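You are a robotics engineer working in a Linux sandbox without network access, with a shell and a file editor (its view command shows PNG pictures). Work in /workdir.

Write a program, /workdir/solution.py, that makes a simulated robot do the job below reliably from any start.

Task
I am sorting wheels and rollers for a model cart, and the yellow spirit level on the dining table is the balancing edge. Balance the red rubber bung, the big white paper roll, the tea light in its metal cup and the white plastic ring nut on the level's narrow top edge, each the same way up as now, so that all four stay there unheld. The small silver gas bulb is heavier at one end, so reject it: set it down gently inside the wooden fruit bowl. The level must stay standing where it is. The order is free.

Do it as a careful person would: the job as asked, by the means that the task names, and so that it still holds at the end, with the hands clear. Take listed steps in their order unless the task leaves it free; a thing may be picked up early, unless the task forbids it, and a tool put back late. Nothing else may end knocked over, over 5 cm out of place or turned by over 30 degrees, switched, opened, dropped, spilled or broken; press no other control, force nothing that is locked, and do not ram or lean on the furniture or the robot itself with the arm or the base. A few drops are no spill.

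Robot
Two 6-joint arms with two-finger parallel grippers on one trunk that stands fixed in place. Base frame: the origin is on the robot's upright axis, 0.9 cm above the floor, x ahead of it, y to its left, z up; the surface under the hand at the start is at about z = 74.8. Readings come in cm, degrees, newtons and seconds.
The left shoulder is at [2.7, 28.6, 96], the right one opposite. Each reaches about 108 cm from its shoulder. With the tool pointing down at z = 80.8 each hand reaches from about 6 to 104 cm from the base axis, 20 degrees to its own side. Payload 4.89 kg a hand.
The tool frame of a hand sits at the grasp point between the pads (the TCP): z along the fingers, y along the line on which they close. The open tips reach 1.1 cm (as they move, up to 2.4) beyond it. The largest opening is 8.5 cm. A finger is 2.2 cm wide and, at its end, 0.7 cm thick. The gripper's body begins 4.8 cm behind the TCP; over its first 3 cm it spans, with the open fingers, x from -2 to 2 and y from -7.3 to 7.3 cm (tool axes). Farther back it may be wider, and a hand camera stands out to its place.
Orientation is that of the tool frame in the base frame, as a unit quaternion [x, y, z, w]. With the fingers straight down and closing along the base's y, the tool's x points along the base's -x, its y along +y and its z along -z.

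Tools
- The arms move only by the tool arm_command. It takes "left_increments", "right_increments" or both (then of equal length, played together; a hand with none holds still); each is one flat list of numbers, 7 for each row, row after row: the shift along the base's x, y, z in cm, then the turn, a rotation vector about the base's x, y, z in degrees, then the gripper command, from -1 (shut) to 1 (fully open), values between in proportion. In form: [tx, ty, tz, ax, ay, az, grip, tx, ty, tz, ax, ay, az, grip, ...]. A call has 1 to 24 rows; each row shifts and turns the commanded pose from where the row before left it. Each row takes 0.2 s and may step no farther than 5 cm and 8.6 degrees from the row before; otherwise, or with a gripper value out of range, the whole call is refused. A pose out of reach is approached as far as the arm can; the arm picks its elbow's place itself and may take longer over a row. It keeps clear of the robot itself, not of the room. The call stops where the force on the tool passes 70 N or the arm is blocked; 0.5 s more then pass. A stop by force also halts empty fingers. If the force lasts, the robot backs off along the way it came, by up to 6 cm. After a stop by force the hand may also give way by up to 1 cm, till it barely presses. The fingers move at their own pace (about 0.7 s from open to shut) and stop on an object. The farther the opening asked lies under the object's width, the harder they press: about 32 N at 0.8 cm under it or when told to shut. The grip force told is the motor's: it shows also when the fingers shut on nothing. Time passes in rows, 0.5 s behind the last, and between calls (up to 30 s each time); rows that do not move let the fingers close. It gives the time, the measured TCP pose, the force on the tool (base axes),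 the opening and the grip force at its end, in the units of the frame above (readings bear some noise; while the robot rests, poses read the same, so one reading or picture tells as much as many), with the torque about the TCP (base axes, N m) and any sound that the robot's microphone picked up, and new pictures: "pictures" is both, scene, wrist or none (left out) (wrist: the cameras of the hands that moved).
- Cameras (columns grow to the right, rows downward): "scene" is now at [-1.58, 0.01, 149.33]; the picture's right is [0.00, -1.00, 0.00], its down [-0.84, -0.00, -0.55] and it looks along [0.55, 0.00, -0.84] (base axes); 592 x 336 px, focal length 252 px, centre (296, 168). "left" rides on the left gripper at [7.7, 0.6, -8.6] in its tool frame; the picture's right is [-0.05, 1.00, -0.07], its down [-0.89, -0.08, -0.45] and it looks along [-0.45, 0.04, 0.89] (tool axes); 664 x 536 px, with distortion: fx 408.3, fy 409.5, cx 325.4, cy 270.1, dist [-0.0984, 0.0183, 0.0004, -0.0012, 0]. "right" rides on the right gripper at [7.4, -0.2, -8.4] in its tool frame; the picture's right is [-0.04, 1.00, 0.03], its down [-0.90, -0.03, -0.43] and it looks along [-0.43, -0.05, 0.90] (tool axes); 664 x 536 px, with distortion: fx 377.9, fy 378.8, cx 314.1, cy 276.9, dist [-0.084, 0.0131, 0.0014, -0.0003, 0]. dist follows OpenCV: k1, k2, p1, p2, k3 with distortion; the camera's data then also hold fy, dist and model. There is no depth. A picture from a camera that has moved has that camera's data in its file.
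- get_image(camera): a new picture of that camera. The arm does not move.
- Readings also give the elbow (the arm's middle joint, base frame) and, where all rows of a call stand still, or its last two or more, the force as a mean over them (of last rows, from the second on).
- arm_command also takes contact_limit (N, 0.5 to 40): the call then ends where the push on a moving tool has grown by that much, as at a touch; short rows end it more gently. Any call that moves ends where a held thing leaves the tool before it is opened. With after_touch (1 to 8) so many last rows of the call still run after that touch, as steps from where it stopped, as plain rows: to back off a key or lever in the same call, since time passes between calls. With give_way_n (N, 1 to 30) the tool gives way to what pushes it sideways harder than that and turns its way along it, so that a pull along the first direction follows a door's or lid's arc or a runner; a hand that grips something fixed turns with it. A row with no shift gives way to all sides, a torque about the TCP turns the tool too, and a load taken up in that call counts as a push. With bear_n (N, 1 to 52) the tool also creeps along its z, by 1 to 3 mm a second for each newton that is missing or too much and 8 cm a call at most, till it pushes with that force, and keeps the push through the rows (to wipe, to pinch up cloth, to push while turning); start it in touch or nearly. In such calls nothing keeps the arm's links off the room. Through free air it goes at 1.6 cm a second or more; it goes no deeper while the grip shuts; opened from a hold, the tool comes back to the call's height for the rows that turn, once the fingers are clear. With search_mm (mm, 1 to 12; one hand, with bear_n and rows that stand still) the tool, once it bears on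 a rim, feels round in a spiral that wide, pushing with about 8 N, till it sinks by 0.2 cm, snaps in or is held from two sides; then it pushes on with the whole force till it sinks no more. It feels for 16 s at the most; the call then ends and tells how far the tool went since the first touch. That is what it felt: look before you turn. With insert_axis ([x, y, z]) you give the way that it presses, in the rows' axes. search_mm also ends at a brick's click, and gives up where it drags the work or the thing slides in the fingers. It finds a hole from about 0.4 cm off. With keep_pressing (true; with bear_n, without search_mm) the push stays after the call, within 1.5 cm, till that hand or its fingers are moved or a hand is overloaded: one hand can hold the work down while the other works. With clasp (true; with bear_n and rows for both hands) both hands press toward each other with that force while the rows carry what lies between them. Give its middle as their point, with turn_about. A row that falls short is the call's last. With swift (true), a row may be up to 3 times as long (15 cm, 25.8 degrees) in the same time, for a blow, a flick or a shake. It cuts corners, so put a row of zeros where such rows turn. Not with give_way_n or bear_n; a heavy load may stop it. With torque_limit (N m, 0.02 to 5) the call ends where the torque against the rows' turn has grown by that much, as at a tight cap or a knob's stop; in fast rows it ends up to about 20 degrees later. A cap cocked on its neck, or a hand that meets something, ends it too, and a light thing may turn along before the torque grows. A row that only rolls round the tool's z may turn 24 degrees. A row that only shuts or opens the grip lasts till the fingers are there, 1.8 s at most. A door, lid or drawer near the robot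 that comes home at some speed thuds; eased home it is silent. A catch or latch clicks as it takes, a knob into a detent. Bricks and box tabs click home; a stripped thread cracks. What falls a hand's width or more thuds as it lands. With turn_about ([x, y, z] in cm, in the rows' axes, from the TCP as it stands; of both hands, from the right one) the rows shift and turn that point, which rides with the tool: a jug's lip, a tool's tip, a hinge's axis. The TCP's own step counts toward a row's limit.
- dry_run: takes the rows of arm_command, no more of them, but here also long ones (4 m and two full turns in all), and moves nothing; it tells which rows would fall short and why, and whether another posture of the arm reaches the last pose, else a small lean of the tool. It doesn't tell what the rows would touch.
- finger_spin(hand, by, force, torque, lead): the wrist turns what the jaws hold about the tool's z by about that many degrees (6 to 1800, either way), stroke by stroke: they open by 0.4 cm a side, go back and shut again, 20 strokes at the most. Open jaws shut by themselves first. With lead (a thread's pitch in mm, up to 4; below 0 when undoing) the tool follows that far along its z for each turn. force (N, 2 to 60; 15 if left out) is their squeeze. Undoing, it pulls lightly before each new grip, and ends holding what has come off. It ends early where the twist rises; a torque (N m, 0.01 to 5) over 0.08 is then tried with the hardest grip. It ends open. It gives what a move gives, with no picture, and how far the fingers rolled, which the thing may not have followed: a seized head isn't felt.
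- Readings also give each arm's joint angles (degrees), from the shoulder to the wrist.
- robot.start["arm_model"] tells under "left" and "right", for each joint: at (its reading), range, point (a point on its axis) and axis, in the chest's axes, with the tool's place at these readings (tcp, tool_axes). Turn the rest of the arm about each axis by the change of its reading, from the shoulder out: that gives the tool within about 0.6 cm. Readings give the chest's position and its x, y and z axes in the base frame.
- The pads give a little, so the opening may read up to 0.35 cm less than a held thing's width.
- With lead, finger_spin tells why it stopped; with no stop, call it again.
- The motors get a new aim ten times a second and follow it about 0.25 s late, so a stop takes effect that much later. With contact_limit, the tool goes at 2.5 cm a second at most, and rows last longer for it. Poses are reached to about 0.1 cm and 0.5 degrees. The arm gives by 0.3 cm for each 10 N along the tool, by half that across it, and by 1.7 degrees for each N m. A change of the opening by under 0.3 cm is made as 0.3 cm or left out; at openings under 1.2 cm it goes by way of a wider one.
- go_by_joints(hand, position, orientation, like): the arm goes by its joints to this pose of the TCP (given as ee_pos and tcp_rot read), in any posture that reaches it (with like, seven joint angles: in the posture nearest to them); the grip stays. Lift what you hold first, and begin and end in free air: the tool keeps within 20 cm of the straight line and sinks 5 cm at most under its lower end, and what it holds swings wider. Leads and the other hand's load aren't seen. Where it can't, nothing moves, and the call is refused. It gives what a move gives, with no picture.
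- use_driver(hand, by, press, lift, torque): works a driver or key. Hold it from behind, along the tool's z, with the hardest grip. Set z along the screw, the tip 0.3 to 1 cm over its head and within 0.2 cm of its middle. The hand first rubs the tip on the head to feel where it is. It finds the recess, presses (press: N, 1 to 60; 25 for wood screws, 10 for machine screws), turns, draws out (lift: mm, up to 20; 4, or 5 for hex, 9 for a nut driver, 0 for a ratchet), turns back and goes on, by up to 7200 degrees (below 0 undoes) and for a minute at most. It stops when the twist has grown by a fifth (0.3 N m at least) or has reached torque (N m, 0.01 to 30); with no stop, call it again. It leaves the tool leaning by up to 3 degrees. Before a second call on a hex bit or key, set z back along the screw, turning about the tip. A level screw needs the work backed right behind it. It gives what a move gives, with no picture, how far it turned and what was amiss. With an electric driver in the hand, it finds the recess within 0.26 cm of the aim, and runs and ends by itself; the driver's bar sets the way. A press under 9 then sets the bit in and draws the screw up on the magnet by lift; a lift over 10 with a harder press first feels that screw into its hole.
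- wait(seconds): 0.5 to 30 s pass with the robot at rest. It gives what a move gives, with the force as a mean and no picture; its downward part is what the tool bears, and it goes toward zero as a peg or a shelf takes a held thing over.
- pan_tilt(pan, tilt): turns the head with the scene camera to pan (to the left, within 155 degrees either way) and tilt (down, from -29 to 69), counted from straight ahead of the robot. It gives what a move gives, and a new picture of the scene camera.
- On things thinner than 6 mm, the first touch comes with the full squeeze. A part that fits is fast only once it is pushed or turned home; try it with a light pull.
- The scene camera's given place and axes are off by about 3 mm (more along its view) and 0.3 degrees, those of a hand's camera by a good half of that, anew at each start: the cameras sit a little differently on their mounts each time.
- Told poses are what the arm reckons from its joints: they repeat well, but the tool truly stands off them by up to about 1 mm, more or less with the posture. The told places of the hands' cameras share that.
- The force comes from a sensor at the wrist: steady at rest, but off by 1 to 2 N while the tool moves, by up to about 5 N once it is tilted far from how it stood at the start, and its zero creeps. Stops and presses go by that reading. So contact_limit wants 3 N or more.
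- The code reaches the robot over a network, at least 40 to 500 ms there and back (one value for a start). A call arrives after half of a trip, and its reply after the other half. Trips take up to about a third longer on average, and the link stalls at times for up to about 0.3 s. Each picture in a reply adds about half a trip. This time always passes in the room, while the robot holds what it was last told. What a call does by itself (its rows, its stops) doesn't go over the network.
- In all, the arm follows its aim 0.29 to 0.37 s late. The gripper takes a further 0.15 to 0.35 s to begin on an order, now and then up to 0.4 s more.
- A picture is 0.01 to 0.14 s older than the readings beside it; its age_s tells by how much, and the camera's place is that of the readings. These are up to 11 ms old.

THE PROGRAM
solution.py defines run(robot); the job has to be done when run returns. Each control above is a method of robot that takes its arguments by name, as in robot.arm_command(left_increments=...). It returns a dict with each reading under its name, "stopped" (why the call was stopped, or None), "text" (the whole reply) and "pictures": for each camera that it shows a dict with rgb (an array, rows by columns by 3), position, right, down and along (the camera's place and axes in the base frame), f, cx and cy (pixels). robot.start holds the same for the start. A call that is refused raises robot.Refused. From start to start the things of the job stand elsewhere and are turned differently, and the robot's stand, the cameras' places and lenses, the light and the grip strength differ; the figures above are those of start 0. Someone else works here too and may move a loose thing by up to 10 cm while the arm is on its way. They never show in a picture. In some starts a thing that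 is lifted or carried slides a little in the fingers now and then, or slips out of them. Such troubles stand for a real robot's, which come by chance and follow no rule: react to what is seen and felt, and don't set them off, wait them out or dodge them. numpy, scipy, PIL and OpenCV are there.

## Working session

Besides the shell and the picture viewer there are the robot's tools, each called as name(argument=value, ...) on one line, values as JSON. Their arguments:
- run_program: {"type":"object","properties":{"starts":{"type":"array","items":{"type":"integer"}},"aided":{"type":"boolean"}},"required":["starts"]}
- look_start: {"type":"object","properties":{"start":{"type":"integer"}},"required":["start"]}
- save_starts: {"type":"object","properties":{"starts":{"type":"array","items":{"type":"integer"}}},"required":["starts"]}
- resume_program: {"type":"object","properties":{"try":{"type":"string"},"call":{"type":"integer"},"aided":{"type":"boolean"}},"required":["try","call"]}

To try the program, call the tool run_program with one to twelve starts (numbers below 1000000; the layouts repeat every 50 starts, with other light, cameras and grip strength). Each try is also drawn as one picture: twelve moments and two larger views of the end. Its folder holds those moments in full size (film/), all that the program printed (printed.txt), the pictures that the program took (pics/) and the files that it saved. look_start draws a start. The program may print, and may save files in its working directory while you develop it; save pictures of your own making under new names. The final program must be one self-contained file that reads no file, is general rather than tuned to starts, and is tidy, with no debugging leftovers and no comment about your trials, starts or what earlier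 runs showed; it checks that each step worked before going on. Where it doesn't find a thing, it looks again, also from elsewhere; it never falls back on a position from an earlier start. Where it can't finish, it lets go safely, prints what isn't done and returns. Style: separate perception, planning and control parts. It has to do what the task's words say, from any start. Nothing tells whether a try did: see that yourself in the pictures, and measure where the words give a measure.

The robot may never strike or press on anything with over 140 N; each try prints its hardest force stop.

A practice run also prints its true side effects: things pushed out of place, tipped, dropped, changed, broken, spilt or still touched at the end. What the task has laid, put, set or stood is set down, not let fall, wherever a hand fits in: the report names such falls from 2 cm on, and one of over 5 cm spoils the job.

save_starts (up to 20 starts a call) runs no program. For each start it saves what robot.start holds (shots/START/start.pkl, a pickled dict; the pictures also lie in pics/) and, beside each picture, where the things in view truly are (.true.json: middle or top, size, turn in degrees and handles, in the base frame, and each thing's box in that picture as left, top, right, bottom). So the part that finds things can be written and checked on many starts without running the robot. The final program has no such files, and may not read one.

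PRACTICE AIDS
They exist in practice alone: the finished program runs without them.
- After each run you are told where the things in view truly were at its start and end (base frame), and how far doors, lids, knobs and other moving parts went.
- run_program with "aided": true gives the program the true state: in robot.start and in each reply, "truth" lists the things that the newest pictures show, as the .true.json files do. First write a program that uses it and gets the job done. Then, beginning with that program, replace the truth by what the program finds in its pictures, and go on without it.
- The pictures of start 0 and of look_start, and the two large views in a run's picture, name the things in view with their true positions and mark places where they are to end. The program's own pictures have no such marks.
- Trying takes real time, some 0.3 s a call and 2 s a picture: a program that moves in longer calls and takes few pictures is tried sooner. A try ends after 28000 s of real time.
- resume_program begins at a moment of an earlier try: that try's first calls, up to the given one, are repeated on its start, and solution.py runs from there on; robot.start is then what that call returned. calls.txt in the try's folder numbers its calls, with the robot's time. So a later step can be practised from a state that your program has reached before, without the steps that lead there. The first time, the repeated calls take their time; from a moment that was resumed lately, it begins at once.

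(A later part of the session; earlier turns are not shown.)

```bash
cd /workdir/dev; cat p0_head.py p1_models.py
```

```text
"""Balance four round things on a spirit level and lay a gas bulb into a fruit bowl.

Models      shapes of the things, in their own frames
Perception  fits the shapes' outlines to the edges in the pictures
Planning    arm kinematics, clearances, grasps, places and paths
Control     motions, and the job's steps with their checks

Lengths are in cm and angles in degrees; poses are in the base frame.
"""
from contextlib import suppress
from copy import copy
from dataclasses import dataclass, replace
from functools import cache, cached_property
from itertools import compress, pairwise, product

import cv2
import numpy as np
from scipy import ndimage
from scipy.sparse.csgraph import dijkstra
from scipy.spatial import cKDTree
from scipy.spatial.transform import Rotation

X, Y, Z = np.eye(3)


# ======================================================================================
# Geometry
# ======================================================================================

def unit(vectors):
    return vectors / (np.linalg.norm(vectors, axis=-1, keepdims=True) + 1e-9)


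def turn(axis, degrees):
    return Rotation.from_rotvec(np.asarray(axis) * degrees, degrees=True).as_matrix()


def heading(vector):
    return float(np.degrees(np.arctan2(vector[1], vector[0])))


def wrapped(angle, period=360):
    return (angle + period / 2) % period - period / 2


def flat_distance(a, b):
    return np.linalg.norm((np.asarray(a) - b)[..., :2], axis=-1)


def steps(span, step):
    """Evenly spaced values from -span to span, zero among them."""
    count = int(round(span / step))
    return np.arange(-count, count + 1) * step


def lines(ends, spacing):
    """Evenly spread points on straight pieces given by their ends, and the directions there."""
    starts, stops = np.reshape(ends, (-1, 2, np.shape(ends)[-1])).transpose(1, 0, 2)
    spans = stops - starts
    counts = np.maximum(np.round(np.linalg.norm(spans, axis=1) / spacing), 1).astype(int)
    piece = np.repeat(np.arange(len(counts)), counts)
    shares = (np.arange(len(piece)) + 0.5 - (np.cumsum(counts) - counts)[piece]) / counts[piece]
    return starts[piece] + shares[:, None] * spans[piece], unit(spans)[piece]


def polyline(corners, spacing):
    return lines(list(pairwise(corners)), spacing)


@cache
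def circle(radius, height, spacing):
    """Points on a circle about the z axis, and the directions there."""
    angles = np.linspace(0, 2 * np.pi, int(2 * np.pi * radius / spacing) + 1, endpoint=False)
    outward = np.outer(np.cos(angles), X) + np.outer(np.sin(angles), Y)
    return radius * outward + height * Z, np.cross(Z, outward)


def joined(curves):
    return tuple(np.vstack(part) for part in zip(*curves))


@dataclass(frozen=True, eq=False)
class Pose:
    position: np.ndarray
    rotation: np.ndarray

    def to_world(self, points):
        return points @ self.rotation.T + self.position

    def to_local(self, points):
        return (points - self.position) @ self.rotation

    def shifted(self, shift):
        return Pose(self.position + shift, self.rotation)

    def turned(self, rotation):
        return Pose(self.position, rotation @ self.rotation)

    def inverse(self):
        return Pose(-self.position @ self.rotation, self.rotation.T)

    def __matmul__(self, other):
        return Pose(self.to_world(other.position), self.rotation @ other.rotation)

    def way_to(self, other):
        """The shift and the rotation vector that lead to the other pose."""
        rotation = Rotation.from_matrix(other.rotation @ self.rotation.T)
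        return other.position - self.position, rotation.as_rotvec(degrees=True)


# ======================================================================================
# Models
# ======================================================================================

@dataclass(frozen=True, eq=False)
class Turned:
    """A body that is round about its z axis."""
    name: str
    profile: tuple              # (z, radius) from one end to the other
    colour: str
    core: float = 0.0           # radius of the hole or core that shows on the end faces
    balance: float = 0.0        # z of the centre of mass
    fragile: bool = False
    stances: tuple = (1,)       # those that it rests in by itself and that look different
    spacing = 0.25
    least_seen = 0.75           # share of the outline that has to be in a picture

    @property
    def radius(self):
        return max(radius for _, radius in self.profile)

    @property
    def length(self):
        return self.profile[-1][0] - self.profile[0][0]

    def tilt(self, stance):
        """The angle between its axis and the vertical as it rests in a stance."""
        (z0, r0), (z1, r1) = self.profile[:2]
        return 90 - (90 * stance or np.degrees(np.arctan2(r1 - r0, z1 - z0)))

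    def outline(self, eye):
        """The edges that show from the eye, as points and directions."""
        toward = unit(eye * (1, 1, 0) + 1e-6 * X)
        aside, distance = np.cross(Z, toward), eye @ toward + 1e-6
        limbs, gleams, horizons = [], [], []
        for (z0, r0), (z1, r1) in pairwise(self.profile):
            cosine = (r0 + (r1 - r0) / (z1 - z0) * (eye[2] - z0)) / distance
            horizons.append(cosine)
            if abs(cosine) < 1:
                angles = (-np.arccos(cosine), np.arccos(cosine), -0.65, -0.2, 0.2, 0.65)
                outward = np.outer(np.cos(angles), toward) + np.outer(np.sin(angles), aside)
                flanks = list(zip(r0 * outward + z0 * Z, r1 * outward + z1 * Z))
                limbs += flanks[:2]
                gleams += flanks[2:] if self.colour == "silver" else []
        curves = [lines(ends, spacing)
                  for ends, spacing in ((limbs, self.spacing), (gleams, 2 * self.spacing)) if ends]
        for end, facing in ((0, -1), (-1, 1)):
            z, radius = self.profile[end]
            points, directions = circle(radius, z, self.spacing)
            face_shows = facing * (eye[2] - z) > 0.2 * distance
            shown = face_shows | (points @ toward > radius * horizons[end])
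            curves.append((points[shown], directions[shown]))
            if face_shows and self.core:
                curves.append(circle(self.core, z, self.spacing))
        return joined(curves)

    def patch(self, eye):
        """Points at which the body shows its own colour to the eye."""
        if abs(unit(eye)[2]) > 0.4 and self.length < 2 * self.radius:
            z, radius = self.profile[-1 if eye[2] > 0 else 0]
            return circle(0.8 * radius, z, 0.3)[0]
        ends = [0.7 * z * Z + radius * unit(eye * (1, 1, 0))
                for z, radius in (self.profile[0], self.profile[-1])]
        return polyline(ends, 0.15)[0]

    @cached_property
    def surface(self):
        (z0, _), (z1, _) = self.profile[0], self.profile[-1]
        section = polyline([(z0, 0), *self.profile, (z1, 0)], 0.4)[0]
        return np.vstack([circle(r, z, 0.4)[0] for z, r in [*section, *self.profile]])


class Level:
    """The spirit level: x along it, the origin in the middle of its foot."""
    name = "spirit level"
    half_length, half_width, height = 22.5, 1.1, 5.2
    cap, notch = 21.7, 2.4      # where the end caps begin, and where the vial's notch ends
    least_seen = 0.1

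    def outline(self, eye):
        w, h = self.half_width, self.height
        ends = [[(end * x, -w, h), (end * x, w, h)]
                for end in (-1, 1) for x in (self.notch, self.cap)]
        for side, end in product((-1, 1), repeat=2):
            z = 0 if side * eye[1] > w else h
            ends.append([(end * self.notch, side * w, z), (end * self.cap, side * w, z)])
        return lines(ends, 0.3)

    @cached_property
    def surface(self):
        w, h = self.half_width, self.height
        section = polyline([(0, -w, 0), (0, -w, h), (0, w, h), (0, w, 0)], 0.4)[0]
        return np.vstack([section + x * X for x in steps(self.half_length, 0.45)])


class Bowl:
    """The fruit bowl, the origin in the middle of its foot."""
    name = "fruit bowl"
    floor, radius, least_seen = 1.2, 13.6, 0.3
    rims = ((10.35, 12.06), (10.05, 11.48))
    wall = ((0, 10.8), (2.5, 13.0), (5.2, 13.6), (7.8, 13.2), *rims,
            (5.2, 12.2), (2.8, 11.0), (1.2, 8.8))

    def outline(self, eye):
        return joined([circle(radius, z, 0.6) for z, radius in self.rims])

    @cached_property
    def surface(self):
        section = polyline(self.wall, 0.6)[0]
        return np.vstack([circle(r, z, 0.6)[0] for z, r in [*section, *self.wall]])


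class Hook:
    """The bowl's wire banana hook, in the bowl's frame; it bows out along x."""
    name = "banana hook"
    thickness, least_seen = 0.4, 0.6
    curve = ((2.3, 1.2), (2.6, 2.5), (4.0, 4.0), (8.4, 8.8), (11.6, 19.5), (10.4, 29.0),
             (5.0, 35.3), (-1.5, 36.4), (-5.3, 34.0), (-5.9, 32.5), (-5.0, 30.8), (-2.5, 30.6),
             (1.0, 32.1))

    @cached_property
    def wire(self):
        return polyline([(x, 0, z) for x, z in self.curve], 0.5)

    def outline(self, eye):
        points, directions = self.wire
        aside = unit(np.cross(directions, eye - points)) * self.thickness / 2
        return joined([(points + aside, directions), (points - aside, directions)])

    @property
    def surface(self):
        return self.wire[0]


@dataclass(frozen=True)
class Fingers:
    """The gripper's fingers at some opening, in the tool's frame."""
    opening: float
    least_seen = 0.6

    @property
    def tip(self):
        """How far the tips reach beyond the TCP; they swing on links as they shut."""
        return float(np.sqrt(5.7 ** 2 - (self.opening / 2 - 0.6) ** 2) - 3.27)

    def outline(self, eye):
        chains = []
        tip, heel = self.tip, self.tip - 3.75
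        for side in (-1, 1):
            inner, outer = side * self.opening / 2, side * (self.opening / 2 + 0.68)
            chains += [[(1.1, inner, tip - 0.45), (1.1, inner, heel), (1.1, outer, heel),
                        (1.1, outer, tip - 0.45)],
                       [(-1.05, inner, tip - 0.45), (-1.05, inner, heel), (1.1, inner, heel)],
                       [(-0.7, inner, tip - 0.04), (0.7, inner, tip - 0.04)],
                       [(1.0, inner, tip - 0.2), (1.0, outer, tip - 0.2)]]
        return lines([ends for chain in chains for ends in pairwise(chain)], 0.1)

    def blocks(self):
        """Corners of convex blocks that together enclose what the hand's camera sees of it."""
        half, tip = self.opening / 2, self.tip
        pad = list(product((-1.2, 1.2), (half - 0.05, half + 0.9), (tip + 0.1, tip - 4)))
        back = list(product((-1.0, 1.0), (half, half + 1.9), (tip - 0.7, tip - 4)))
        links = [*product((-2.0, 2.0), (half + 0.1, half + 3.5), (tip - 3.6,)),
                 *product((-2.0, 2.0), (0.5, 7.5), (-8.0,))]
        palm = list(product((-2.0, 2.0), (-4.0, 4.0), (-4.8, -8.0)))
        return [np.array(block) * (1, side, 1)
                for block in (pad, back, links, palm) for side in (-1, 1)]

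    def spheres(self):
        """Rows of centre and radius of spheres that together enclose the whole hand."""
        half, tip = self.opening / 2, self.tip
        finger = np.array([*product((-0.6, 0.6), (half + 0.35,), (tip - 0.5,), (0.55,)),
                           *product((0,), (half + 0.8,), (tip - 1.6, tip - 2.6, tip - 3.6), (1.2,)),
                           (0, half + 1.2, tip - 5.8, 2.2), (0, 4.9 + half / 5, half / 2 - 7, 1.7),
                           (0, 1.7, -6.5, 2.3), (0, 3.3, -9.0, 2.3)])
        body = [(0, 0, z, 4.0) for z in np.arange(-12.5, -29, -2.7)]
        camera_and_plug = [(8.1, 0, -10, 2.6), (5, 0, -11, 2.0), (-4.5, 0, -10.5, 2.4)]
        return np.vstack([finger, finger * (1, -1, 1, 1), body, camera_and_plug])


BUNG = Turned("rubber bung", ((-1.4, 1.78), (1.4, 1.48)), "red", stances=(1, -1))
ROLL = Turned("paper roll", ((-2.25, 3.0), (2.25, 3.0)), "white", core=1.23)
TEA_LIGHT = Turned("tea light", ((-0.75, 1.86), (0.75, 1.82)), "white", fragile=True)
NUT = Turned("ring nut", ((-0.6, 1.88), (0.6, 1.88)), "white", core=1.17)
BULB = Turned("gas bulb", ((-2.8, 0.88), (1.3, 0.88), (2.35, 0.4), (3.2, 0.4)), "silver",
              balance=-0.6, stances=(0,))
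WHEELS = (NUT, TEA_LIGHT, BUNG, ROLL)
SMALL_THINGS = (BULB, *WHEELS)
LEVEL, BOWL, HOOK = Level(), Bowl(), Hook()


@dataclass(frozen=True, eq=False)
class Thing:
    """A shape at a pose, and how well the pictures bear that out."""
    shape: object
    pose: Pose
    scale: float = 1.0
    score: float = 0.0

    @property
    def position(self):
        return self.pose.position

    @property
    def axis(self):
        return self.pose.rotation[:, 2]

    @property
    def stance(self):
        """1 upright, 0 on its side, -1 upside down."""
        return round(self.axis[2])

    @property
    def lying(self):
        return self.stance == 0

    def extent(self, direction):
        """How far a round thing reaches from its middle in a direction."""
        along, across = self.axis @ direction, np.linalg.norm(np.cross(self.axis, direction))
        return max(z * along + radius * across for z, radius in self.shape.profile)

    def width(self, direction):
        return self.extent(direction) + self.extent(-direction)

    @property
    def height(self):
        return self.width(Z)

    @property
    def foot(self):
        return self.position - self.extent(-Z) * Z

    def outline(self, eye):
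        points, directions = self.shape.outline(self.pose.to_local(eye) / self.scale)
        return self.pose.to_world(points * self.scale), directions @ self.pose.rotation.T

    def surface(self):
        return self.pose.to_world(self.shape.surface * self.scale)

    def relative_to(self, frame):
        return replace(self, pose=frame.inverse() @ self.pose)

    def carried_by(self, frame):
        return replace(self, pose=frame @ self.pose)


@dataclass(frozen=True, eq=False)
class Table:
    height: float
    weave: float                # heading of the cloth's stripes and of the table's sides
    corners: np.ndarray         # the lowest and the highest one, in the weave's axes

    def inset(self, points):
        """How far inside the table's border some points lie."""
        local, (low, high) = points @ turn(Z, self.weave), self.corners
        return np.minimum(local - low, high - local)[..., :2].min(axis=-1)


@dataclass(frozen=True, eq=False)
class Scene:
    table: Table
    things: dict                # by their shapes
    clutter: list               # spots of the table where there may be something else

    def base_under(self, thing):
        """The level or the bowl that a small thing rests on; None stands for the table."""
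        if flat_distance(thing.position, self.things[BOWL].position) < BOWL.rims[1][1]:
            return BOWL
        return LEVEL if thing.foot[2] > self.table.height + LEVEL.height / 2 else None
```

```bash
cd /workdir/dev; cat p5_plan.py
```

```text
# ======================================================================================
# Planning
# ======================================================================================

FULL_OPENING = 8.5
TAKING_ROOM = 1.2               # between each finger and a thing before the grip
LEAVING_ROOM = 0.7              # and after it
CARRY_HEIGHT = 1.2              # from so low, a thing that slips out can't tip over
LOOK_HEIGHT = 11.0              # of the hand over its grasp at the first close look
TURN_STRIDE = 8.0
WANTED_CLEARANCE = 3.0
LEAST_CLEARANCE = 0.3
TOP_HEIGHT = 120.0              # from here on, the fingers pass over everything on the table


class Trouble(Exception):
    """A step can't be planned or didn't go as planned."""


def tool_rotation(yaw, lean=0.0):
    """The tool pointing down, leant about the line on which it closes, then turned."""
    return turn(Z, yaw) @ turn(Y, 180 + lean)


@dataclass(frozen=True, eq=False)
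class Postures:
    joints: np.ndarray          # from the top of the hand back to the shoulder
    yaw: np.ndarray             # the hand's heading, counted so that it never passes its stop
    slack: np.ndarray           # distance from the nearest limit of reach


@dataclass(frozen=True)
class Arm:
    name: str
    side: int                   # 1 on the left, -1 on the right
    upper_arm, forearm, offset, wrist, hand = 42.5, 39.2, 13.4, 10.0, 24.2

    @property
    def rest(self):
        return Pose(np.array([36, 45 * self.side, TOP_HEIGHT + 2]), tool_rotation(0))

    @property
    def other(self):
        return RIGHT if self is LEFT else LEFT

    def postures(self, poses):
        base = np.array([6, 42 * self.side, 96])
        tool_x, _, tool_z = np.array([pose.rotation for pose in poses]).transpose(2, 0, 1)
        top = np.array([pose.position for pose in poses]) - self.hand * tool_z
        x, y, _ = (top - base).T
        swing = np.arctan2(y, x) + self.side * np.arcsin(np.minimum(self.offset / np.hypot(x, y), 1))
        left = np.outer(np.cos(swing), Y) - np.outer(np.sin(swing), X)
        inward = -self.side * self.offset * left
        link = unit(np.cross(tool_z, left))
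        wrist = top - self.wrist * link - inward
        span = np.linalg.norm(wrist - base, axis=1, keepdims=True)
        along = (self.upper_arm ** 2 - self.forearm ** 2 + span ** 2) / (2 * span)
        up = np.sqrt(np.maximum(self.upper_arm ** 2 - along ** 2, 0))
        elbow = base + (along * (wrist - base) + up * np.cross(wrist - base, left)) / span
        roll = np.arctan2((np.cross(link, tool_x) * tool_z).sum(axis=1), -(link * tool_x).sum(axis=1))
        slack = np.min([81.0 - span[:, 0], span[:, 0] - 20.0, 10 * (3.0 - abs(roll)),
                        20 * (1.1 + self.side * swing)], axis=0)
        joints = np.stack([top, wrist + inward, wrist, elbow, elbow + inward, base + inward], axis=1)
        return Postures(joints, np.degrees(swing + roll), slack)

    def spheres(self, poses, hand):
        """Centres, for each pose, and radii of spheres that enclose the hand and the arm."""
        joints = self.postures(poses).joints
        knots = np.cumsum([0, 3, 4, 10, 2, 6])
        shares = np.array([np.interp(range(knots[-1] + 1), knots, row) for row in np.eye(6)]).T
        centres = np.array([pose.to_world(hand[:, :3]) for pose in poses])
        radii = shares @ (5.2, 5.5, 5.0, 6.0, 6.5, 6.5)
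        return np.hstack([centres, shares @ joints]), np.hstack([hand[:, 3], radii])

    def between(self, start, goal, stride):
        """Poses on the straight way to a goal; the hand turns the way that its stop allows."""
        twist = np.diff(self.postures([start, goal]).yaw)[0]
        shift, lean = start.way_to(goal.turned(turn(Z, -twist)))
        count = int(max(np.linalg.norm(shift) / stride, (abs(twist) + np.linalg.norm(lean)) / TURN_STRIDE)) + 1
        shares = np.arange(1, count + 1)[:, None] / count
        rotations = turn(Z, shares * twist) @ turn(lean, shares) @ start.rotation
        return [Pose(*pose) for pose in zip(start.position + shares * shift, rotations)]


LEFT, RIGHT = ARMS = Arm("left", 1), Arm("right", -1)


def chair_side(table):
    """Points that fence off the table's side left of the robot, where chairs stand."""
    points = np.array(list(product(range(0, 50, 2), range(57, 80, 2), [table.height])))
    return np.vstack([points[table.inset(points) < 0] + rise * Z for rise in range(0, 31, 3)])


class Space:
    """The room that an arm has while the other one rests, with its opening and its load."""

    def __init__(self, scene, arm, opening, load=None, ignore=()):
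        self.arm, self.floor, self.loaded = arm, scene.table.height, load is not None
        self.hand = Fingers(opening).spheres()
        if load:
            self.hand = np.vstack([self.hand, np.pad(spread(load.surface(), 40), ((0, 0), (0, 1)))])
        solids = [thing.surface() for shape, thing in scene.things.items()
                  if shape not in ignore and not (load and shape is load.shape)]
        other_arm, _ = arm.other.spheres([arm.other.rest], Fingers(FULL_OPENING).spheres())
        self.obstacles = [(cKDTree(np.vstack([chair_side(scene.table), *solids])), 0.0),
                          (cKDTree(scene.things[HOOK].surface()), 1.0), (cKDTree(other_arm[0]), 7.0)]
        self.clutter = cKDTree(np.reshape(scene.clutter, (-1, 3)) + 2 * Z)

    def clearance(self, poses):
        """For each pose, the distance to the nearest obstacle or limit of reach."""
        centres, radii = self.arm.spheres(poses, self.hand)
        gaps = np.where(radii > 1.5, centres[..., 2] - self.floor, np.inf)
        for tree, margin in self.obstacles:
            bound = radii.max() + margin + WANTED_CLEARANCE
            gaps = np.minimum(gaps, tree.query(centres, distance_upper_bound=bound)[0] - margin)
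        clutter = self.clutter.query(centres)[0] - 1.5 - radii      # shunned, but it may be a stain
        gaps = np.minimum(gaps - radii, np.maximum(clutter, LEAST_CLEARANCE))
        return np.minimum(gaps.min(axis=1), self.arm.postures(poses).slack)

    def descent_risk(self, poses, height, slant=0):
        """The risk of coming down to each pose from some height."""
        risks = np.zeros(len(poses))
        for rise in np.linspace(0, height, int(height / 4) + 2):
            left = np.flatnonzero(risks < np.inf)
            if len(left):
                clearance = self.clearance([raised(poses[i], rise, slant) for i in left])
                risks[left] = np.maximum(risks[left], risk(clearance))
        return risks


def raised(pose, rise, slant=0):
    """A pose higher up; with slant 1 the hand backs off the way that it leans."""
    return pose.shifted(rise * (Z - slant * pose.rotation[:, 2] * (1, 1, 0)))


def spread(points, count):
    """Some of the points, as far from each other as they can be."""
    chosen, distances = [], np.linalg.norm(points - points.mean(axis=0), axis=1)
    for _ in range(count):
        chosen.append(points[distances.argmax()])
        distances = np.minimum(distances, np.linalg.norm(points - chosen[-1], axis=1))
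    return np.array(chosen)


def risk(clearance, least=LEAST_CLEARANCE):
    return np.where(clearance < least, np.inf, np.maximum(WANTED_CLEARANCE - clearance, 0) ** 2)


def waypoints(pose, lowest):
    """Poses above, around and below a pose by way of which the hand may leave it."""
    headroom = max(TOP_HEIGHT - pose.position[2], 0)
    above = [raised(pose, rise, slant) for rise, slant in product((3, 6, 10, 16, 25), (0, 1))
             if rise < headroom]
    top = Pose(pose.position + headroom * Z, tool_rotation(heading(pose.rotation[:, 1]) - 90))
    rings = [*product([pose, raised(pose, min(6, headroom)), top], (6, 20))]
    if pose.position[2] > lowest + 2:
        rings += product([raised(pose, lowest - pose.position[2])], (8, 20, 26))
    return above + [top] + [centre.shifted(turn(Z, angle) @ top.rotation[:, 1] * radius)
                            for (centre, radius), angle in product(rings, range(0, 360, 45))]


def plan_path(space, start, goal, stride):
    """A short path that keeps clear, and keeps a load low so that it can't fall far.

    A leg between two waypoints is checked only once the best path would use it.
    """
    ends = space.clearance([start, goal])
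    least, allowance = min(LEAST_CLEARANCE, ends.min() - 0.3), risk(ends.min(), -np.inf) / 2
    lowest = min(start.position[2], goal.position[2]) if space.loaded else np.inf
    nodes = waypoints(start, lowest) + waypoints(goal, lowest)
    nodes = [start, goal, *compress(nodes, space.clearance(nodes) >= least)]
    positions = np.array([node.position for node in nodes])
    heights = np.maximum(positions[:, 2] - lowest, 0)
    yaws = space.arm.postures(nodes).yaw
    lengths = np.maximum(np.linalg.norm(positions - positions[:, None], axis=2),
                         abs(yaws - yaws[:, None]) * stride / TURN_STRIDE)
    costs = 3 + lengths * (1 + np.sqrt(np.maximum(heights, heights[:, None])))
    legs = {}
    while len(legs) < 1500:
        total, before = dijkstra(costs, indices=0, return_predecessors=True)
        if total[1] == np.inf:
            break
        route = [(before[1], 1)]
        while route[0][0]:
            route.insert(0, (before[route[0][0]], route[0][0]))
        if all(leg in legs for leg in route):
            return [pose for leg in route for pose in legs[leg]]
        for i, j in set(route) - set(legs):
            legs[i, j] = space.arm.between(nodes[i], nodes[j], stride)
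            risks = risk(space.clearance(space.arm.between(nodes[i], nodes[j], 1.5)), least)
            costs[i, j] += 1.5 * np.maximum(risks - allowance, 0).sum()
    raise Trouble("there is no free way for the arm")


def viewing_pose(arm, eye, target):
    """A pose in which the hand's camera looks at a target from as near the eye as it can reach."""
    camera, sight = np.array([7.7, 0, -8.6]), np.array([-0.3, 0, 0.95])
    poses = []
    for spot in eye - np.outer(range(0, 40, 2), X):
        tilt, _ = Rotation.align_vectors(unit(target - spot), tool_rotation(0) @ sight)
        rotation = tilt.as_matrix() @ tool_rotation(0)
        poses.append(Pose(spot - rotation @ camera, rotation))
    return poses[np.minimum(arm.postures(poses).slack, WANTED_CLEARANCE).argmax()]


def opening_around(load, room=TAKING_ROOM):
    return min(load.width(Y) + 2 * room, FULL_OPENING)


def grasp_pose(thing, rotation):
    """The tool's pose with the thing deep between the pads and the tips clear of its base."""
    middle = thing.pose.to_world(thing.shape.balance * Z)
    lowest_tips = thing.foot[2] + 0.3 + 0.9 * abs(rotation[2, 0])
    depth = min((lowest_tips - middle[2]) / rotation[2, 2], 1.25)
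    return Pose(middle + (depth - Fingers(thing.width(rotation[:, 1])).tip) * rotation[:, 2], rotation)


def grasp_families(thing, stance):
    """Sets of grasps that hold the thing in the same way; a change of stance needs a far lean."""
    leans = sorted(steps(30 if stance == thing.stance else 60, 10), key=abs)
    if thing.lying:
        yaw_sets = heading(thing.axis) + np.arange(0, 360, 180 if stance else 90)[:, None]
    else:
        yaw_sets = [range(0, 360, 10)]
    return [[grasp_pose(thing, tool_rotation(yaw, lean)) for yaw in yaws]
            for lean, yaws in product(leans, yaw_sets)]


def by_its_ends(load):
    return abs(load.axis[1]) > 0.7


@dataclass(frozen=True, eq=False)
class Place:
    """A point of the level, the bowl or the table to set a thing on in some stance."""
    base: object
    point: np.ndarray
    yaw: float                  # of the hand
    stance: int
    approach: float             # height from which the thing comes straight down
    penalty: float = 0.0

    def tool_pose(self, scene, load):
        frame = scene.things[self.base].pose if self.base else Pose(np.zeros(3), np.eye(3))
        upright, tilt = np.degrees(np.arctan2(load.axis[0], -load.axis[2])), load.shape.tilt(self.stance)
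        lean = 0 if by_its_ends(load) else min(wrapped(upright - tilt), wrapped(upright + tilt), key=abs)
        tool = Pose(np.zeros(3), tool_rotation(heading(frame.rotation[:, 0]) + self.yaw, lean))
        return tool.shifted(frame.to_world(self.point) - load.carried_by(tool).foot)


def final_places(thing):
    """Where a thing may end. It comes in high enough even if it slides down in the fingers.

    Wheels are held across the level, so that the fingers centre them on its edge.
    """
    approach = min(thing.height + 0.3, 4.0)
    if thing.shape is BULB:
        approach += BOWL.rims[0][0] - BOWL.floor + 0.4
        return [Place(BOWL, turn(Z, angle) @ X * radius + BOWL.floor * Z, yaw, 0, approach)
                for radius, angle, yaw in product((2.2, 4.0), range(0, 360, 30), range(0, 360, 20))]
    return [Place(LEVEL, np.array([end * along, 0, LEVEL.height]), yaw, thing.stance, approach, penalty)
            for along, penalty in ((6.3, 0), (12.2, 1.5), (18.1, 0))
            for end, yaw in product((-1, 1), (0, 180))]


def table_places(scene, thing, stance):
    """Places near a thing, with room all round, to leave it on for a while."""
    others = [other.surface() for shape, other in scene.things.items() if shape is not thing.shape]
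    spots = np.array(list(product(range(36, 70, 4), range(-40, 41, 4), [scene.table.height])))
    room = np.minimum(cKDTree(np.vstack(others + scene.clutter)).query(spots)[0], scene.table.inset(spots))
    penalties = np.maximum(12 - room, 0) + flat_distance(spots, thing.position) / 12
    return [Place(None, spots[i], yaw, stance, 2.5, penalties[i])
            for i in np.argsort(penalties)[:12] if room[i] > 5 for yaw in range(0, 360, 30)]


def place_costs(scene, arm, load, places, starts):
    """What it costs to bring the load from each start to each place."""
    ignore = [LEVEL] if places[0].base is LEVEL else []
    space = Space(scene, arm, opening_around(load, LEAVING_ROOM), load, ignore)
    poses = [place.tool_pose(scene, load) for place in places]
    costs = lean_cost(poses[0]) + np.array([place.penalty for place in places])
    if costs[0] < np.inf:
        costs += space.descent_risk(poses, max(places[0].approach, 4), 1)
    twist = arm.postures(poses).yaw - arm.postures(starts).yaw[:, None]
    way = flat_distance([[start.position] for start in starts], [pose.position for pose in poses])
    return costs + abs(twist) / 300 + way / 50


def lean_cost(pose):
    steepness = -pose.rotation[2, 2]
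    return 8 * (1 - steepness) if steepness > 0.45 else np.inf


def grasp_costs(scene, arm, thing, grasps, blocked):
    """What speaks against each grasp: little room, a flat view, a poor hold or an earlier failure."""
    load = thing.relative_to(grasps[0])
    costs = Space(scene, arm, opening_around(load), ignore=[thing.shape]).descent_risk(grasps, LOOK_HEIGHT)
    for rotation in blocked:
        costs += [5 * (grasp.rotation[:, 1] @ rotation[:, 1]) ** 4 for grasp in grasps]
    return costs + lean_cost(grasps[0]) + 10 * min(grasps[0].rotation[2, 0], 0) ** 2 + 8 * by_its_ends(load)


@dataclass(frozen=True, eq=False)
class Transfer:
    cost: float
    arm: Arm
    rotation: np.ndarray        # of the tool at the grasp
    place: Place


def best_transfer(scene, thing, places, blocked):
    """The arm, grasp and place that leave the most room, or None."""
    best, least = None, np.inf
    for grasps, arm in product(grasp_families(thing, places[0].stance), ARMS):
        costs = grasp_costs(scene, arm, thing, grasps, blocked)
        if costs.min() + 0.5 < least:
            costs = costs[:, None] + place_costs(scene, arm, thing.relative_to(grasps[0]), places, grasps)
            i, j = np.unravel_index(costs.argmin(), costs.shape)
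            if costs[i, j] < least:
                best, least = Transfer(costs[i, j], arm, grasps[i].rotation, places[j]), costs[i, j]
    return best


def plan_transfer(scene, thing, way_up, blocked):
    """A thing's next move, or None.

    One that has tipped is first turned back on the table, a quarter turn at a time; one that is
    hemmed in is first brought into the open.
    """
    onward = (final_places(thing) if thing.stance == way_up
              else table_places(scene, thing, way_up if thing.lying else 0))
    plans = (best_transfer(scene, thing, places, blocked)
             for places in (onward, table_places(scene, thing, thing.stance)) if places)
    return next(filter(None, plans), None)


def plan_parking(scene, arm, tool, load):
    """A place on the table for a held thing, near where it was taken from."""
    places = table_places(scene, scene.things[load.shape], load.carried_by(tool).stance)
    costs = place_costs(scene, arm, load, places, [tool])[0] if places else [np.inf]
    if min(costs) == np.inf:
        raise Trouble("there is no room to put it back")
    return places[np.argmin(costs)]
```

```bash
cd /workdir/dev; cat p6_control.py
```

```text
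# ======================================================================================
# Control
# ======================================================================================

TOUCH, BUMP = 4.0, 7.0          # newtons at which a feeling and a guarded move end
FREE_STRIDE, LOADED_STRIDE, CAREFUL_STRIDE = 3.5, 2.0, 0.4
SURVEY_SPOTS = {RIGHT: ((45, -8), (66, -8), (66, -38), (45, -38)),
                LEFT: ((45, 45), (66, 45), (66, 15), (45, 15))}
SURVEY_VARIANTS = (((0, 0), 15), ((4, -10), 2), ((-8, 8), 18))      # shift of the spots, and lean
MOST_ROUNDS, MOST_ATTEMPTS = 24, 9


class Hand:
    """Moves one arm and tells what it senses."""

    def __init__(self, robot, arm):
        self.robot, self.arm, self.readings = robot, arm, robot.start
        self.opening = FULL_OPENING
        self.load = None        # the held thing, in the tool's frame
        self.camera_errors = []

    def reading(self, name):
        return self.readings[f"{self.arm.name}_{name}"]

    @property
    def pose(self):
        return Pose(np.array(self.reading("ee_pos"), float),
                    Rotation.from_quat(self.reading("tcp_rot")).as_matrix())

    @property
    def width(self):
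        return float(np.clip(self.reading("grip_width"), 0, FULL_OPENING))

    @property
    def squeeze(self):
        return self.reading("gripper_force")

    @property
    def fingers(self):
        return Thing(Fingers(self.width), self.pose)

    def follow(self, path, **options):
        """Goes through some poses, a row each; returns why it stopped early, if it did."""
        grip = 2 * self.opening / FULL_OPENING - 1
        for first in range(0, len(path), 24):
            poses = [self.pose, *path[first:first + 24]]
            rows = [np.r_[(*a.way_to(b), grip)] for a, b in zip(poses, poses[1:])]
            increments = {f"{self.arm.name}_increments": np.ravel(rows).tolist()}
            try:
                self.readings = self.robot.arm_command(**increments, **options)
            except self.robot.Refused as refusal:
                raise Trouble(f"a move was refused ({refusal})") from refusal
            if self.readings["stopped"]:
                return self.readings["stopped"].split(";")[0]
        return None

    def move(self, path, **options):
        """Follows a path that has to be free."""
        stopped = self.follow(path, **options)
        shift, rotation = self.pose.way_to(path[-1])
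        if stopped or np.linalg.norm(shift) > 1.0 or np.linalg.norm(rotation) > 5:
            raise Trouble(stopped or f"the {self.arm.name} arm fell short")

    def line_to(self, goal, stride=FREE_STRIDE):
        return self.arm.between(self.pose, goal, stride)

    def go(self, goal, stride=FREE_STRIDE, **options):
        self.move(self.line_to(goal, stride), **options)

    def set_opening(self, opening):
        self.opening = min(opening, FULL_OPENING)
        self.follow([self.pose] * 4)

    def grip(self, load):
        """Shuts in short steps, as a long one ends in a hard squeeze, till the hold is firm."""
        first, step, firm = (0.25, 0.045, 0.6) if load.shape.fragile else (0.38, 0.32, 9.0)
        self.set_opening(min(self.opening, load.width(Y) + 1.0))
        for opening in load.width(Y) + np.arange(first, -1.3, -step):
            if step < 0.3:      # the fingers make no shorter move than that, so they back off first
                self.set_opening(opening + 0.38)
            self.set_opening(opening)
            if self.squeeze > firm / 3 and self.mean_squeeze() > firm:
                if abs(self.width - load.width(Y)) < 0.7:
                    self.load = load
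                    return
                break
        raise Trouble("the fingers didn't close on it")

    def mean_squeeze(self):
        squeezes = [self.squeeze]
        while len(squeezes) < 6 and np.mean(squeezes) < 2:      # a light one is blurred by noise
            self.follow([self.pose])
            squeezes.append(self.squeeze)
        return np.mean(squeezes)

    def release(self):
        self.set_opening(self.width + 2 * LEAVING_ROOM)
        self.load = None

    def look(self, calibrate=False):
        self.follow([self.pose], pictures="wrist")
        picture = self.readings["pictures"][self.arm.name]
        if calibrate:
            self.camera_errors.append(camera_error(picture, self.fingers))
        return hand_view(picture, self.fingers, np.median(self.camera_errors, axis=0))


class Job:
    """Surveys the table, brings each thing to its place, and surveys again after any trouble."""

    def __init__(self, robot):
        self.hands = {arm: Hand(robot, arm) for arm in ARMS}
        self.scene = None
        self.ways_up = {BULB: 0}        # the stance in which each thing was first taken
        self.close_looks = {}           # each thing as it was last seen from close by
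        self.set_gently = set()
        self.attempts = dict.fromkeys(SMALL_THINGS, 0)
        self.blocked = {shape: [] for shape in SMALL_THINGS}
        self.poor_surveys = 0

    def work(self):
        for _ in range(MOST_ROUNDS):
            try:
                self.survey()
                if self.poor_surveys in range(1, len(SURVEY_VARIANTS)):
                    continue
                if not self.transfer_all():
                    break
            except Trouble as trouble:
                print(f"Looking again: {trouble}")
                self.recover()
        with suppress(Trouble):
            for hand in self.hands.values():
                self.rest(hand)
        self.report()

    def unfinished(self):
        """The things that weren't both set down gently and last seen in their places."""
        def in_place(thing):
            return (self.scene.base_under(thing) is (BOWL if thing.shape is BULB else LEVEL)
                    and thing.stance == self.ways_up[thing.shape])

        return [shape for shape in SMALL_THINGS if not (
            shape in self.set_gently and shape in self.scene.things
            and in_place(self.scene.things[shape]))]

    def report(self):
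        for shape in self.unfinished():
            goal = "set down in the bowl" if shape is BULB else "balanced on the level"
            print(f"Not done: the {shape.name} has not been {goal}.")
        if not self.unfinished():
            print("Done: the four wheels stand on the level and the bulb lies in the bowl.")

    def stances(self, shape):
        """The stances that a thing may be found in; one that fell or is missed may have tipped."""
        astray = shape in self.ways_up and (shape not in self.set_gently or self.poor_surveys > 1)
        return {*shape.stances, 0} if astray else shape.stances

    def bodies_set_down(self):
        return [thing.surface() for thing in map(self.close_looks.get, self.set_gently) if thing]

    # ---------------------------------------------------------------- getting about

    def travel(self, hand, goal):
        space = Space(self.scene, hand.arm, max(hand.width, hand.opening), hand.load)
        hand.move(plan_path(space, hand.pose, goal, LOADED_STRIDE if hand.load else FREE_STRIDE))

    def rest(self, hand):
        headroom = TOP_HEIGHT - hand.pose.position[2]
        if headroom > 1 and self.scene:
            self.travel(hand, hand.arm.rest)
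        elif np.linalg.norm(hand.pose.position - hand.arm.rest.position) > 1.5:
            hand.go(raised(hand.pose, max(headroom, 0)))
            hand.go(hand.arm.rest)

    def survey(self):
        """Finds everything anew from above; after a poor survey, from other spots."""
        for hand in self.hands.values():
            self.rest(hand)
            hand.opening = FULL_OPENING
        shift, lean = SURVEY_VARIANTS[self.poor_surveys % len(SURVEY_VARIANTS)]
        self.poor_surveys += 1
        views = []
        for arm, spots in SURVEY_SPOTS.items():
            hand = self.hands[arm]
            for spot in np.add(spots, shift):
                hand.follow(hand.line_to(Pose(np.r_[spot, TOP_HEIGHT], tool_rotation(0, lean))))
                views.append(hand.look(calibrate=True))
            hand.go(arm.rest)
        table = find_table(views)
        level = find_level([view.without(self.bodies_set_down()) for view in views], table)
        bowl = find_bowl(views, table)
        if not (level and bowl):
            raise Trouble(f"the {BOWL.name if level else LEVEL.name} doesn't show")
        bowl_views = self.look_into(bowl)
        self.scene = Scene(table, {LEVEL: level, BOWL: bowl, HOOK: find_hook(bowl_views, bowl)}, [])
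        stances = {shape: self.stances(shape) for shape in SMALL_THINGS}
        found, self.scene.clutter[:] = find_small_things(views + bowl_views, self.scene, stances)
        for shape, thing in found.items():
            close = self.close_looks.get(shape)
            unmoved = close and np.linalg.norm(close.position - thing.position) < 1.2
            self.scene.things[shape] = close if unmoved else thing
        if all(shape in self.scene.things for shape in SMALL_THINGS):
            self.poor_surveys = 0

    def look_into(self, bowl):
        hand, views = self.hands[LEFT if bowl.position[1] > 0 else RIGHT], []
        for aside in (-7, 7):
            eye = np.r_[bowl.position[:2] + (-6, aside), TOP_HEIGHT + 12]
            hand.follow(hand.line_to(viewing_pose(hand.arm, eye, bowl.position + 22 * Z)))
            views.append(hand.look())
        return views

    # ---------------------------------------------------------------- handling things

    def transfer_all(self):
        """Moves what can be moved toward its place; tells whether there was anything."""
        moved = False
        for shape in sorted(self.unfinished(), key=lambda shape: self.attempts[shape] // 2):
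            thing = self.scene.things.get(shape)
            if not thing or self.attempts[shape] >= MOST_ATTEMPTS:
                continue
            way_up = self.ways_up.get(shape, thing.stance)
            plan = plan_transfer(self.scene, thing, way_up, self.blocked[shape])
            if plan:
                self.transfer(shape, plan)
                moved = True
        return moved

    def transfer(self, shape, plan):
        hand = self.hands[plan.arm]
        self.attempts[shape] += 1
        try:
            self.rest(self.hands[plan.arm.other])
            self.reach_around(hand, shape, plan.rotation)
            self.take(hand, shape)
            self.set_down(hand, plan.place)
        except Trouble as trouble:
            raise Trouble(f"{shape.name}: {trouble}") from trouble

    def find_again(self, hand, shape):
        """Makes a resting thing's place exact from close by."""
        thing = self.scene.things[shape]
        seen = self.close_looks[shape] = track(hand.look(), self.scene.table, thing, self.stances(shape))
        if not seen or seen.stance != thing.stance:
            raise Trouble("it doesn't rest where and as it did")
        self.scene.things[shape] = seen
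        return seen

    def reach_around(self, hand, shape, rotation):
        """Brings open fingers around a thing, looking on the way whether it is still there."""
        thing = self.scene.things[shape]
        grasp = grasp_pose(thing, rotation)
        hand.opening = opening_around(thing.relative_to(grasp))
        self.travel(hand, raised(grasp, LOOK_HEIGHT))
        for rise, limit in ((thing.height + 1, BUMP), (0, TOUCH)):
            seen = self.find_again(hand, shape)
            twist = wrapped(heading(seen.axis) - heading(thing.axis), 180) if seen.lying else 0
            if abs(twist) > 20:
                raise Trouble("it has been turned")
            goal = raised(grasp_pose(seen, turn(Z, twist) @ rotation), rise)
            touched = hand.follow(hand.line_to(goal, CAREFUL_STRIDE), contact_limit=limit)
            if np.linalg.norm(goal.position - hand.pose.position) > 0.4:
                self.blocked[shape].append(rotation)
                raise Trouble("something is in the fingers' way")
            if touched:
                hand.go(raised(hand.pose, 0.2))

    def take(self, hand, shape):
        thing = self.scene.things[shape]
        self.ways_up.setdefault(shape, thing.stance)
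        self.set_gently.discard(shape)
        hand.grip(thing.relative_to(hand.pose))
        hand.go(raised(hand.pose, CARRY_HEIGHT), CAREFUL_STRIDE)
        self.check_load(hand)

    def check_load(self, hand):
        """Makes sure that the thing is still held, and notes how far it has slid."""
        view = hand.look()
        seen = track_load(view, hand.fingers, hand.load)
        if not (seen if hand.load.shape.fragile else hand.squeeze > 2):
            hand.load = None
            raise Trouble("it has slipped out of the fingers")
        hand.load = seen or hand.load
        return view

    def line_up(self, hand, place):
        """Hovers right over a place, as the hand's camera sees it; returns the pose to go down to."""
        things = self.scene.things
        self.travel(hand, raised(place.tool_pose(self.scene, hand.load), place.approach, 1))
        for _ in range(4):
            view = self.check_load(hand)
            if place.base:
                view = view.without([hand.load.carried_by(hand.pose).surface(), *self.bodies_set_down()])
                seen = (track_level if place.base is LEVEL else track_bowl)(view, things[place.base])
                if not seen:
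                    raise Trouble(f"the {place.base.name} is not where it was")
                things[place.base] = seen
            goal = place.tool_pose(self.scene, hand.load)
            above = raised(goal, place.approach, 1)
            if flat_distance(above.position, hand.pose.position) < 0.5:
                return goal
            hand.go(above, CAREFUL_STRIDE, contact_limit=BUMP)
        raise Trouble("the hand can't be lined up with its place")

    def lower(self, hand, place, goal):
        """Lowers the held thing till its base bears it; a fragile one slides up in its light grip."""
        fragile = hand.load.shape.fragile
        near, below = raised(goal, 0.7, 1), raised(goal, -0.5 if fragile else -1.2, 1)
        touched = hand.follow(hand.line_to(near, CAREFUL_STRIDE) + hand.arm.between(near, below, 0.1),
                              contact_limit=TOUCH)
        if hand.pose.position[2] > near.position[2] or hand.squeeze < 0.5:
            self.check_load(hand)
        if hand.pose.position[2] > place.tool_pose(self.scene, hand.load).position[2] + 0.9:
            raise Trouble("something is in the way to its place")
        if not (touched or fragile):
            raise Trouble("nothing bears it at its place")

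    def set_down(self, hand, place):
        shape = hand.load.shape
        self.lower(hand, place, self.line_up(hand, place))
        thing = self.scene.things[shape] = hand.load.carried_by(place.tool_pose(self.scene, hand.load))
        hand.release()
        if place.base:
            self.set_gently.add(shape)
        hand.go(raised(hand.pose, max(place.approach, thing.height + 2), 1), 2 * CAREFUL_STRIDE)
        self.find_again(hand, shape)

    def recover(self):
        """Puts back what is still held, and lifts the fingers clear of what lies between them."""
        for hand in self.hands.values():
            if hand.load:
                with suppress(Trouble):
                    self.check_load(hand)
                    self.set_down(hand, plan_parking(self.scene, hand.arm, hand.pose, hand.load))
            if self.scene and hand.pose.position[2] < TOP_HEIGHT - 10:
                with suppress(Trouble):
                    self.back_off(hand)

    def back_off(self, hand):
        if hand.load:
            drop = hand.load.carried_by(hand.pose).foot[2] - self.scene.table.height + 0.3
            hand.follow(hand.line_to(raised(hand.pose, -drop), CAREFUL_STRIDE), contact_limit=TOUCH)
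        hand.release()
        space = Space(self.scene, hand.arm, hand.opening)
        goals = [raised(hand.pose, 5, slant) for slant in (0, 1)]
        goal = goals[space.clearance(goals).argmax()]
        hand.follow(hand.line_to(goal, CAREFUL_STRIDE), contact_limit=BUMP)


def run(robot):
    Job(robot).work()
```

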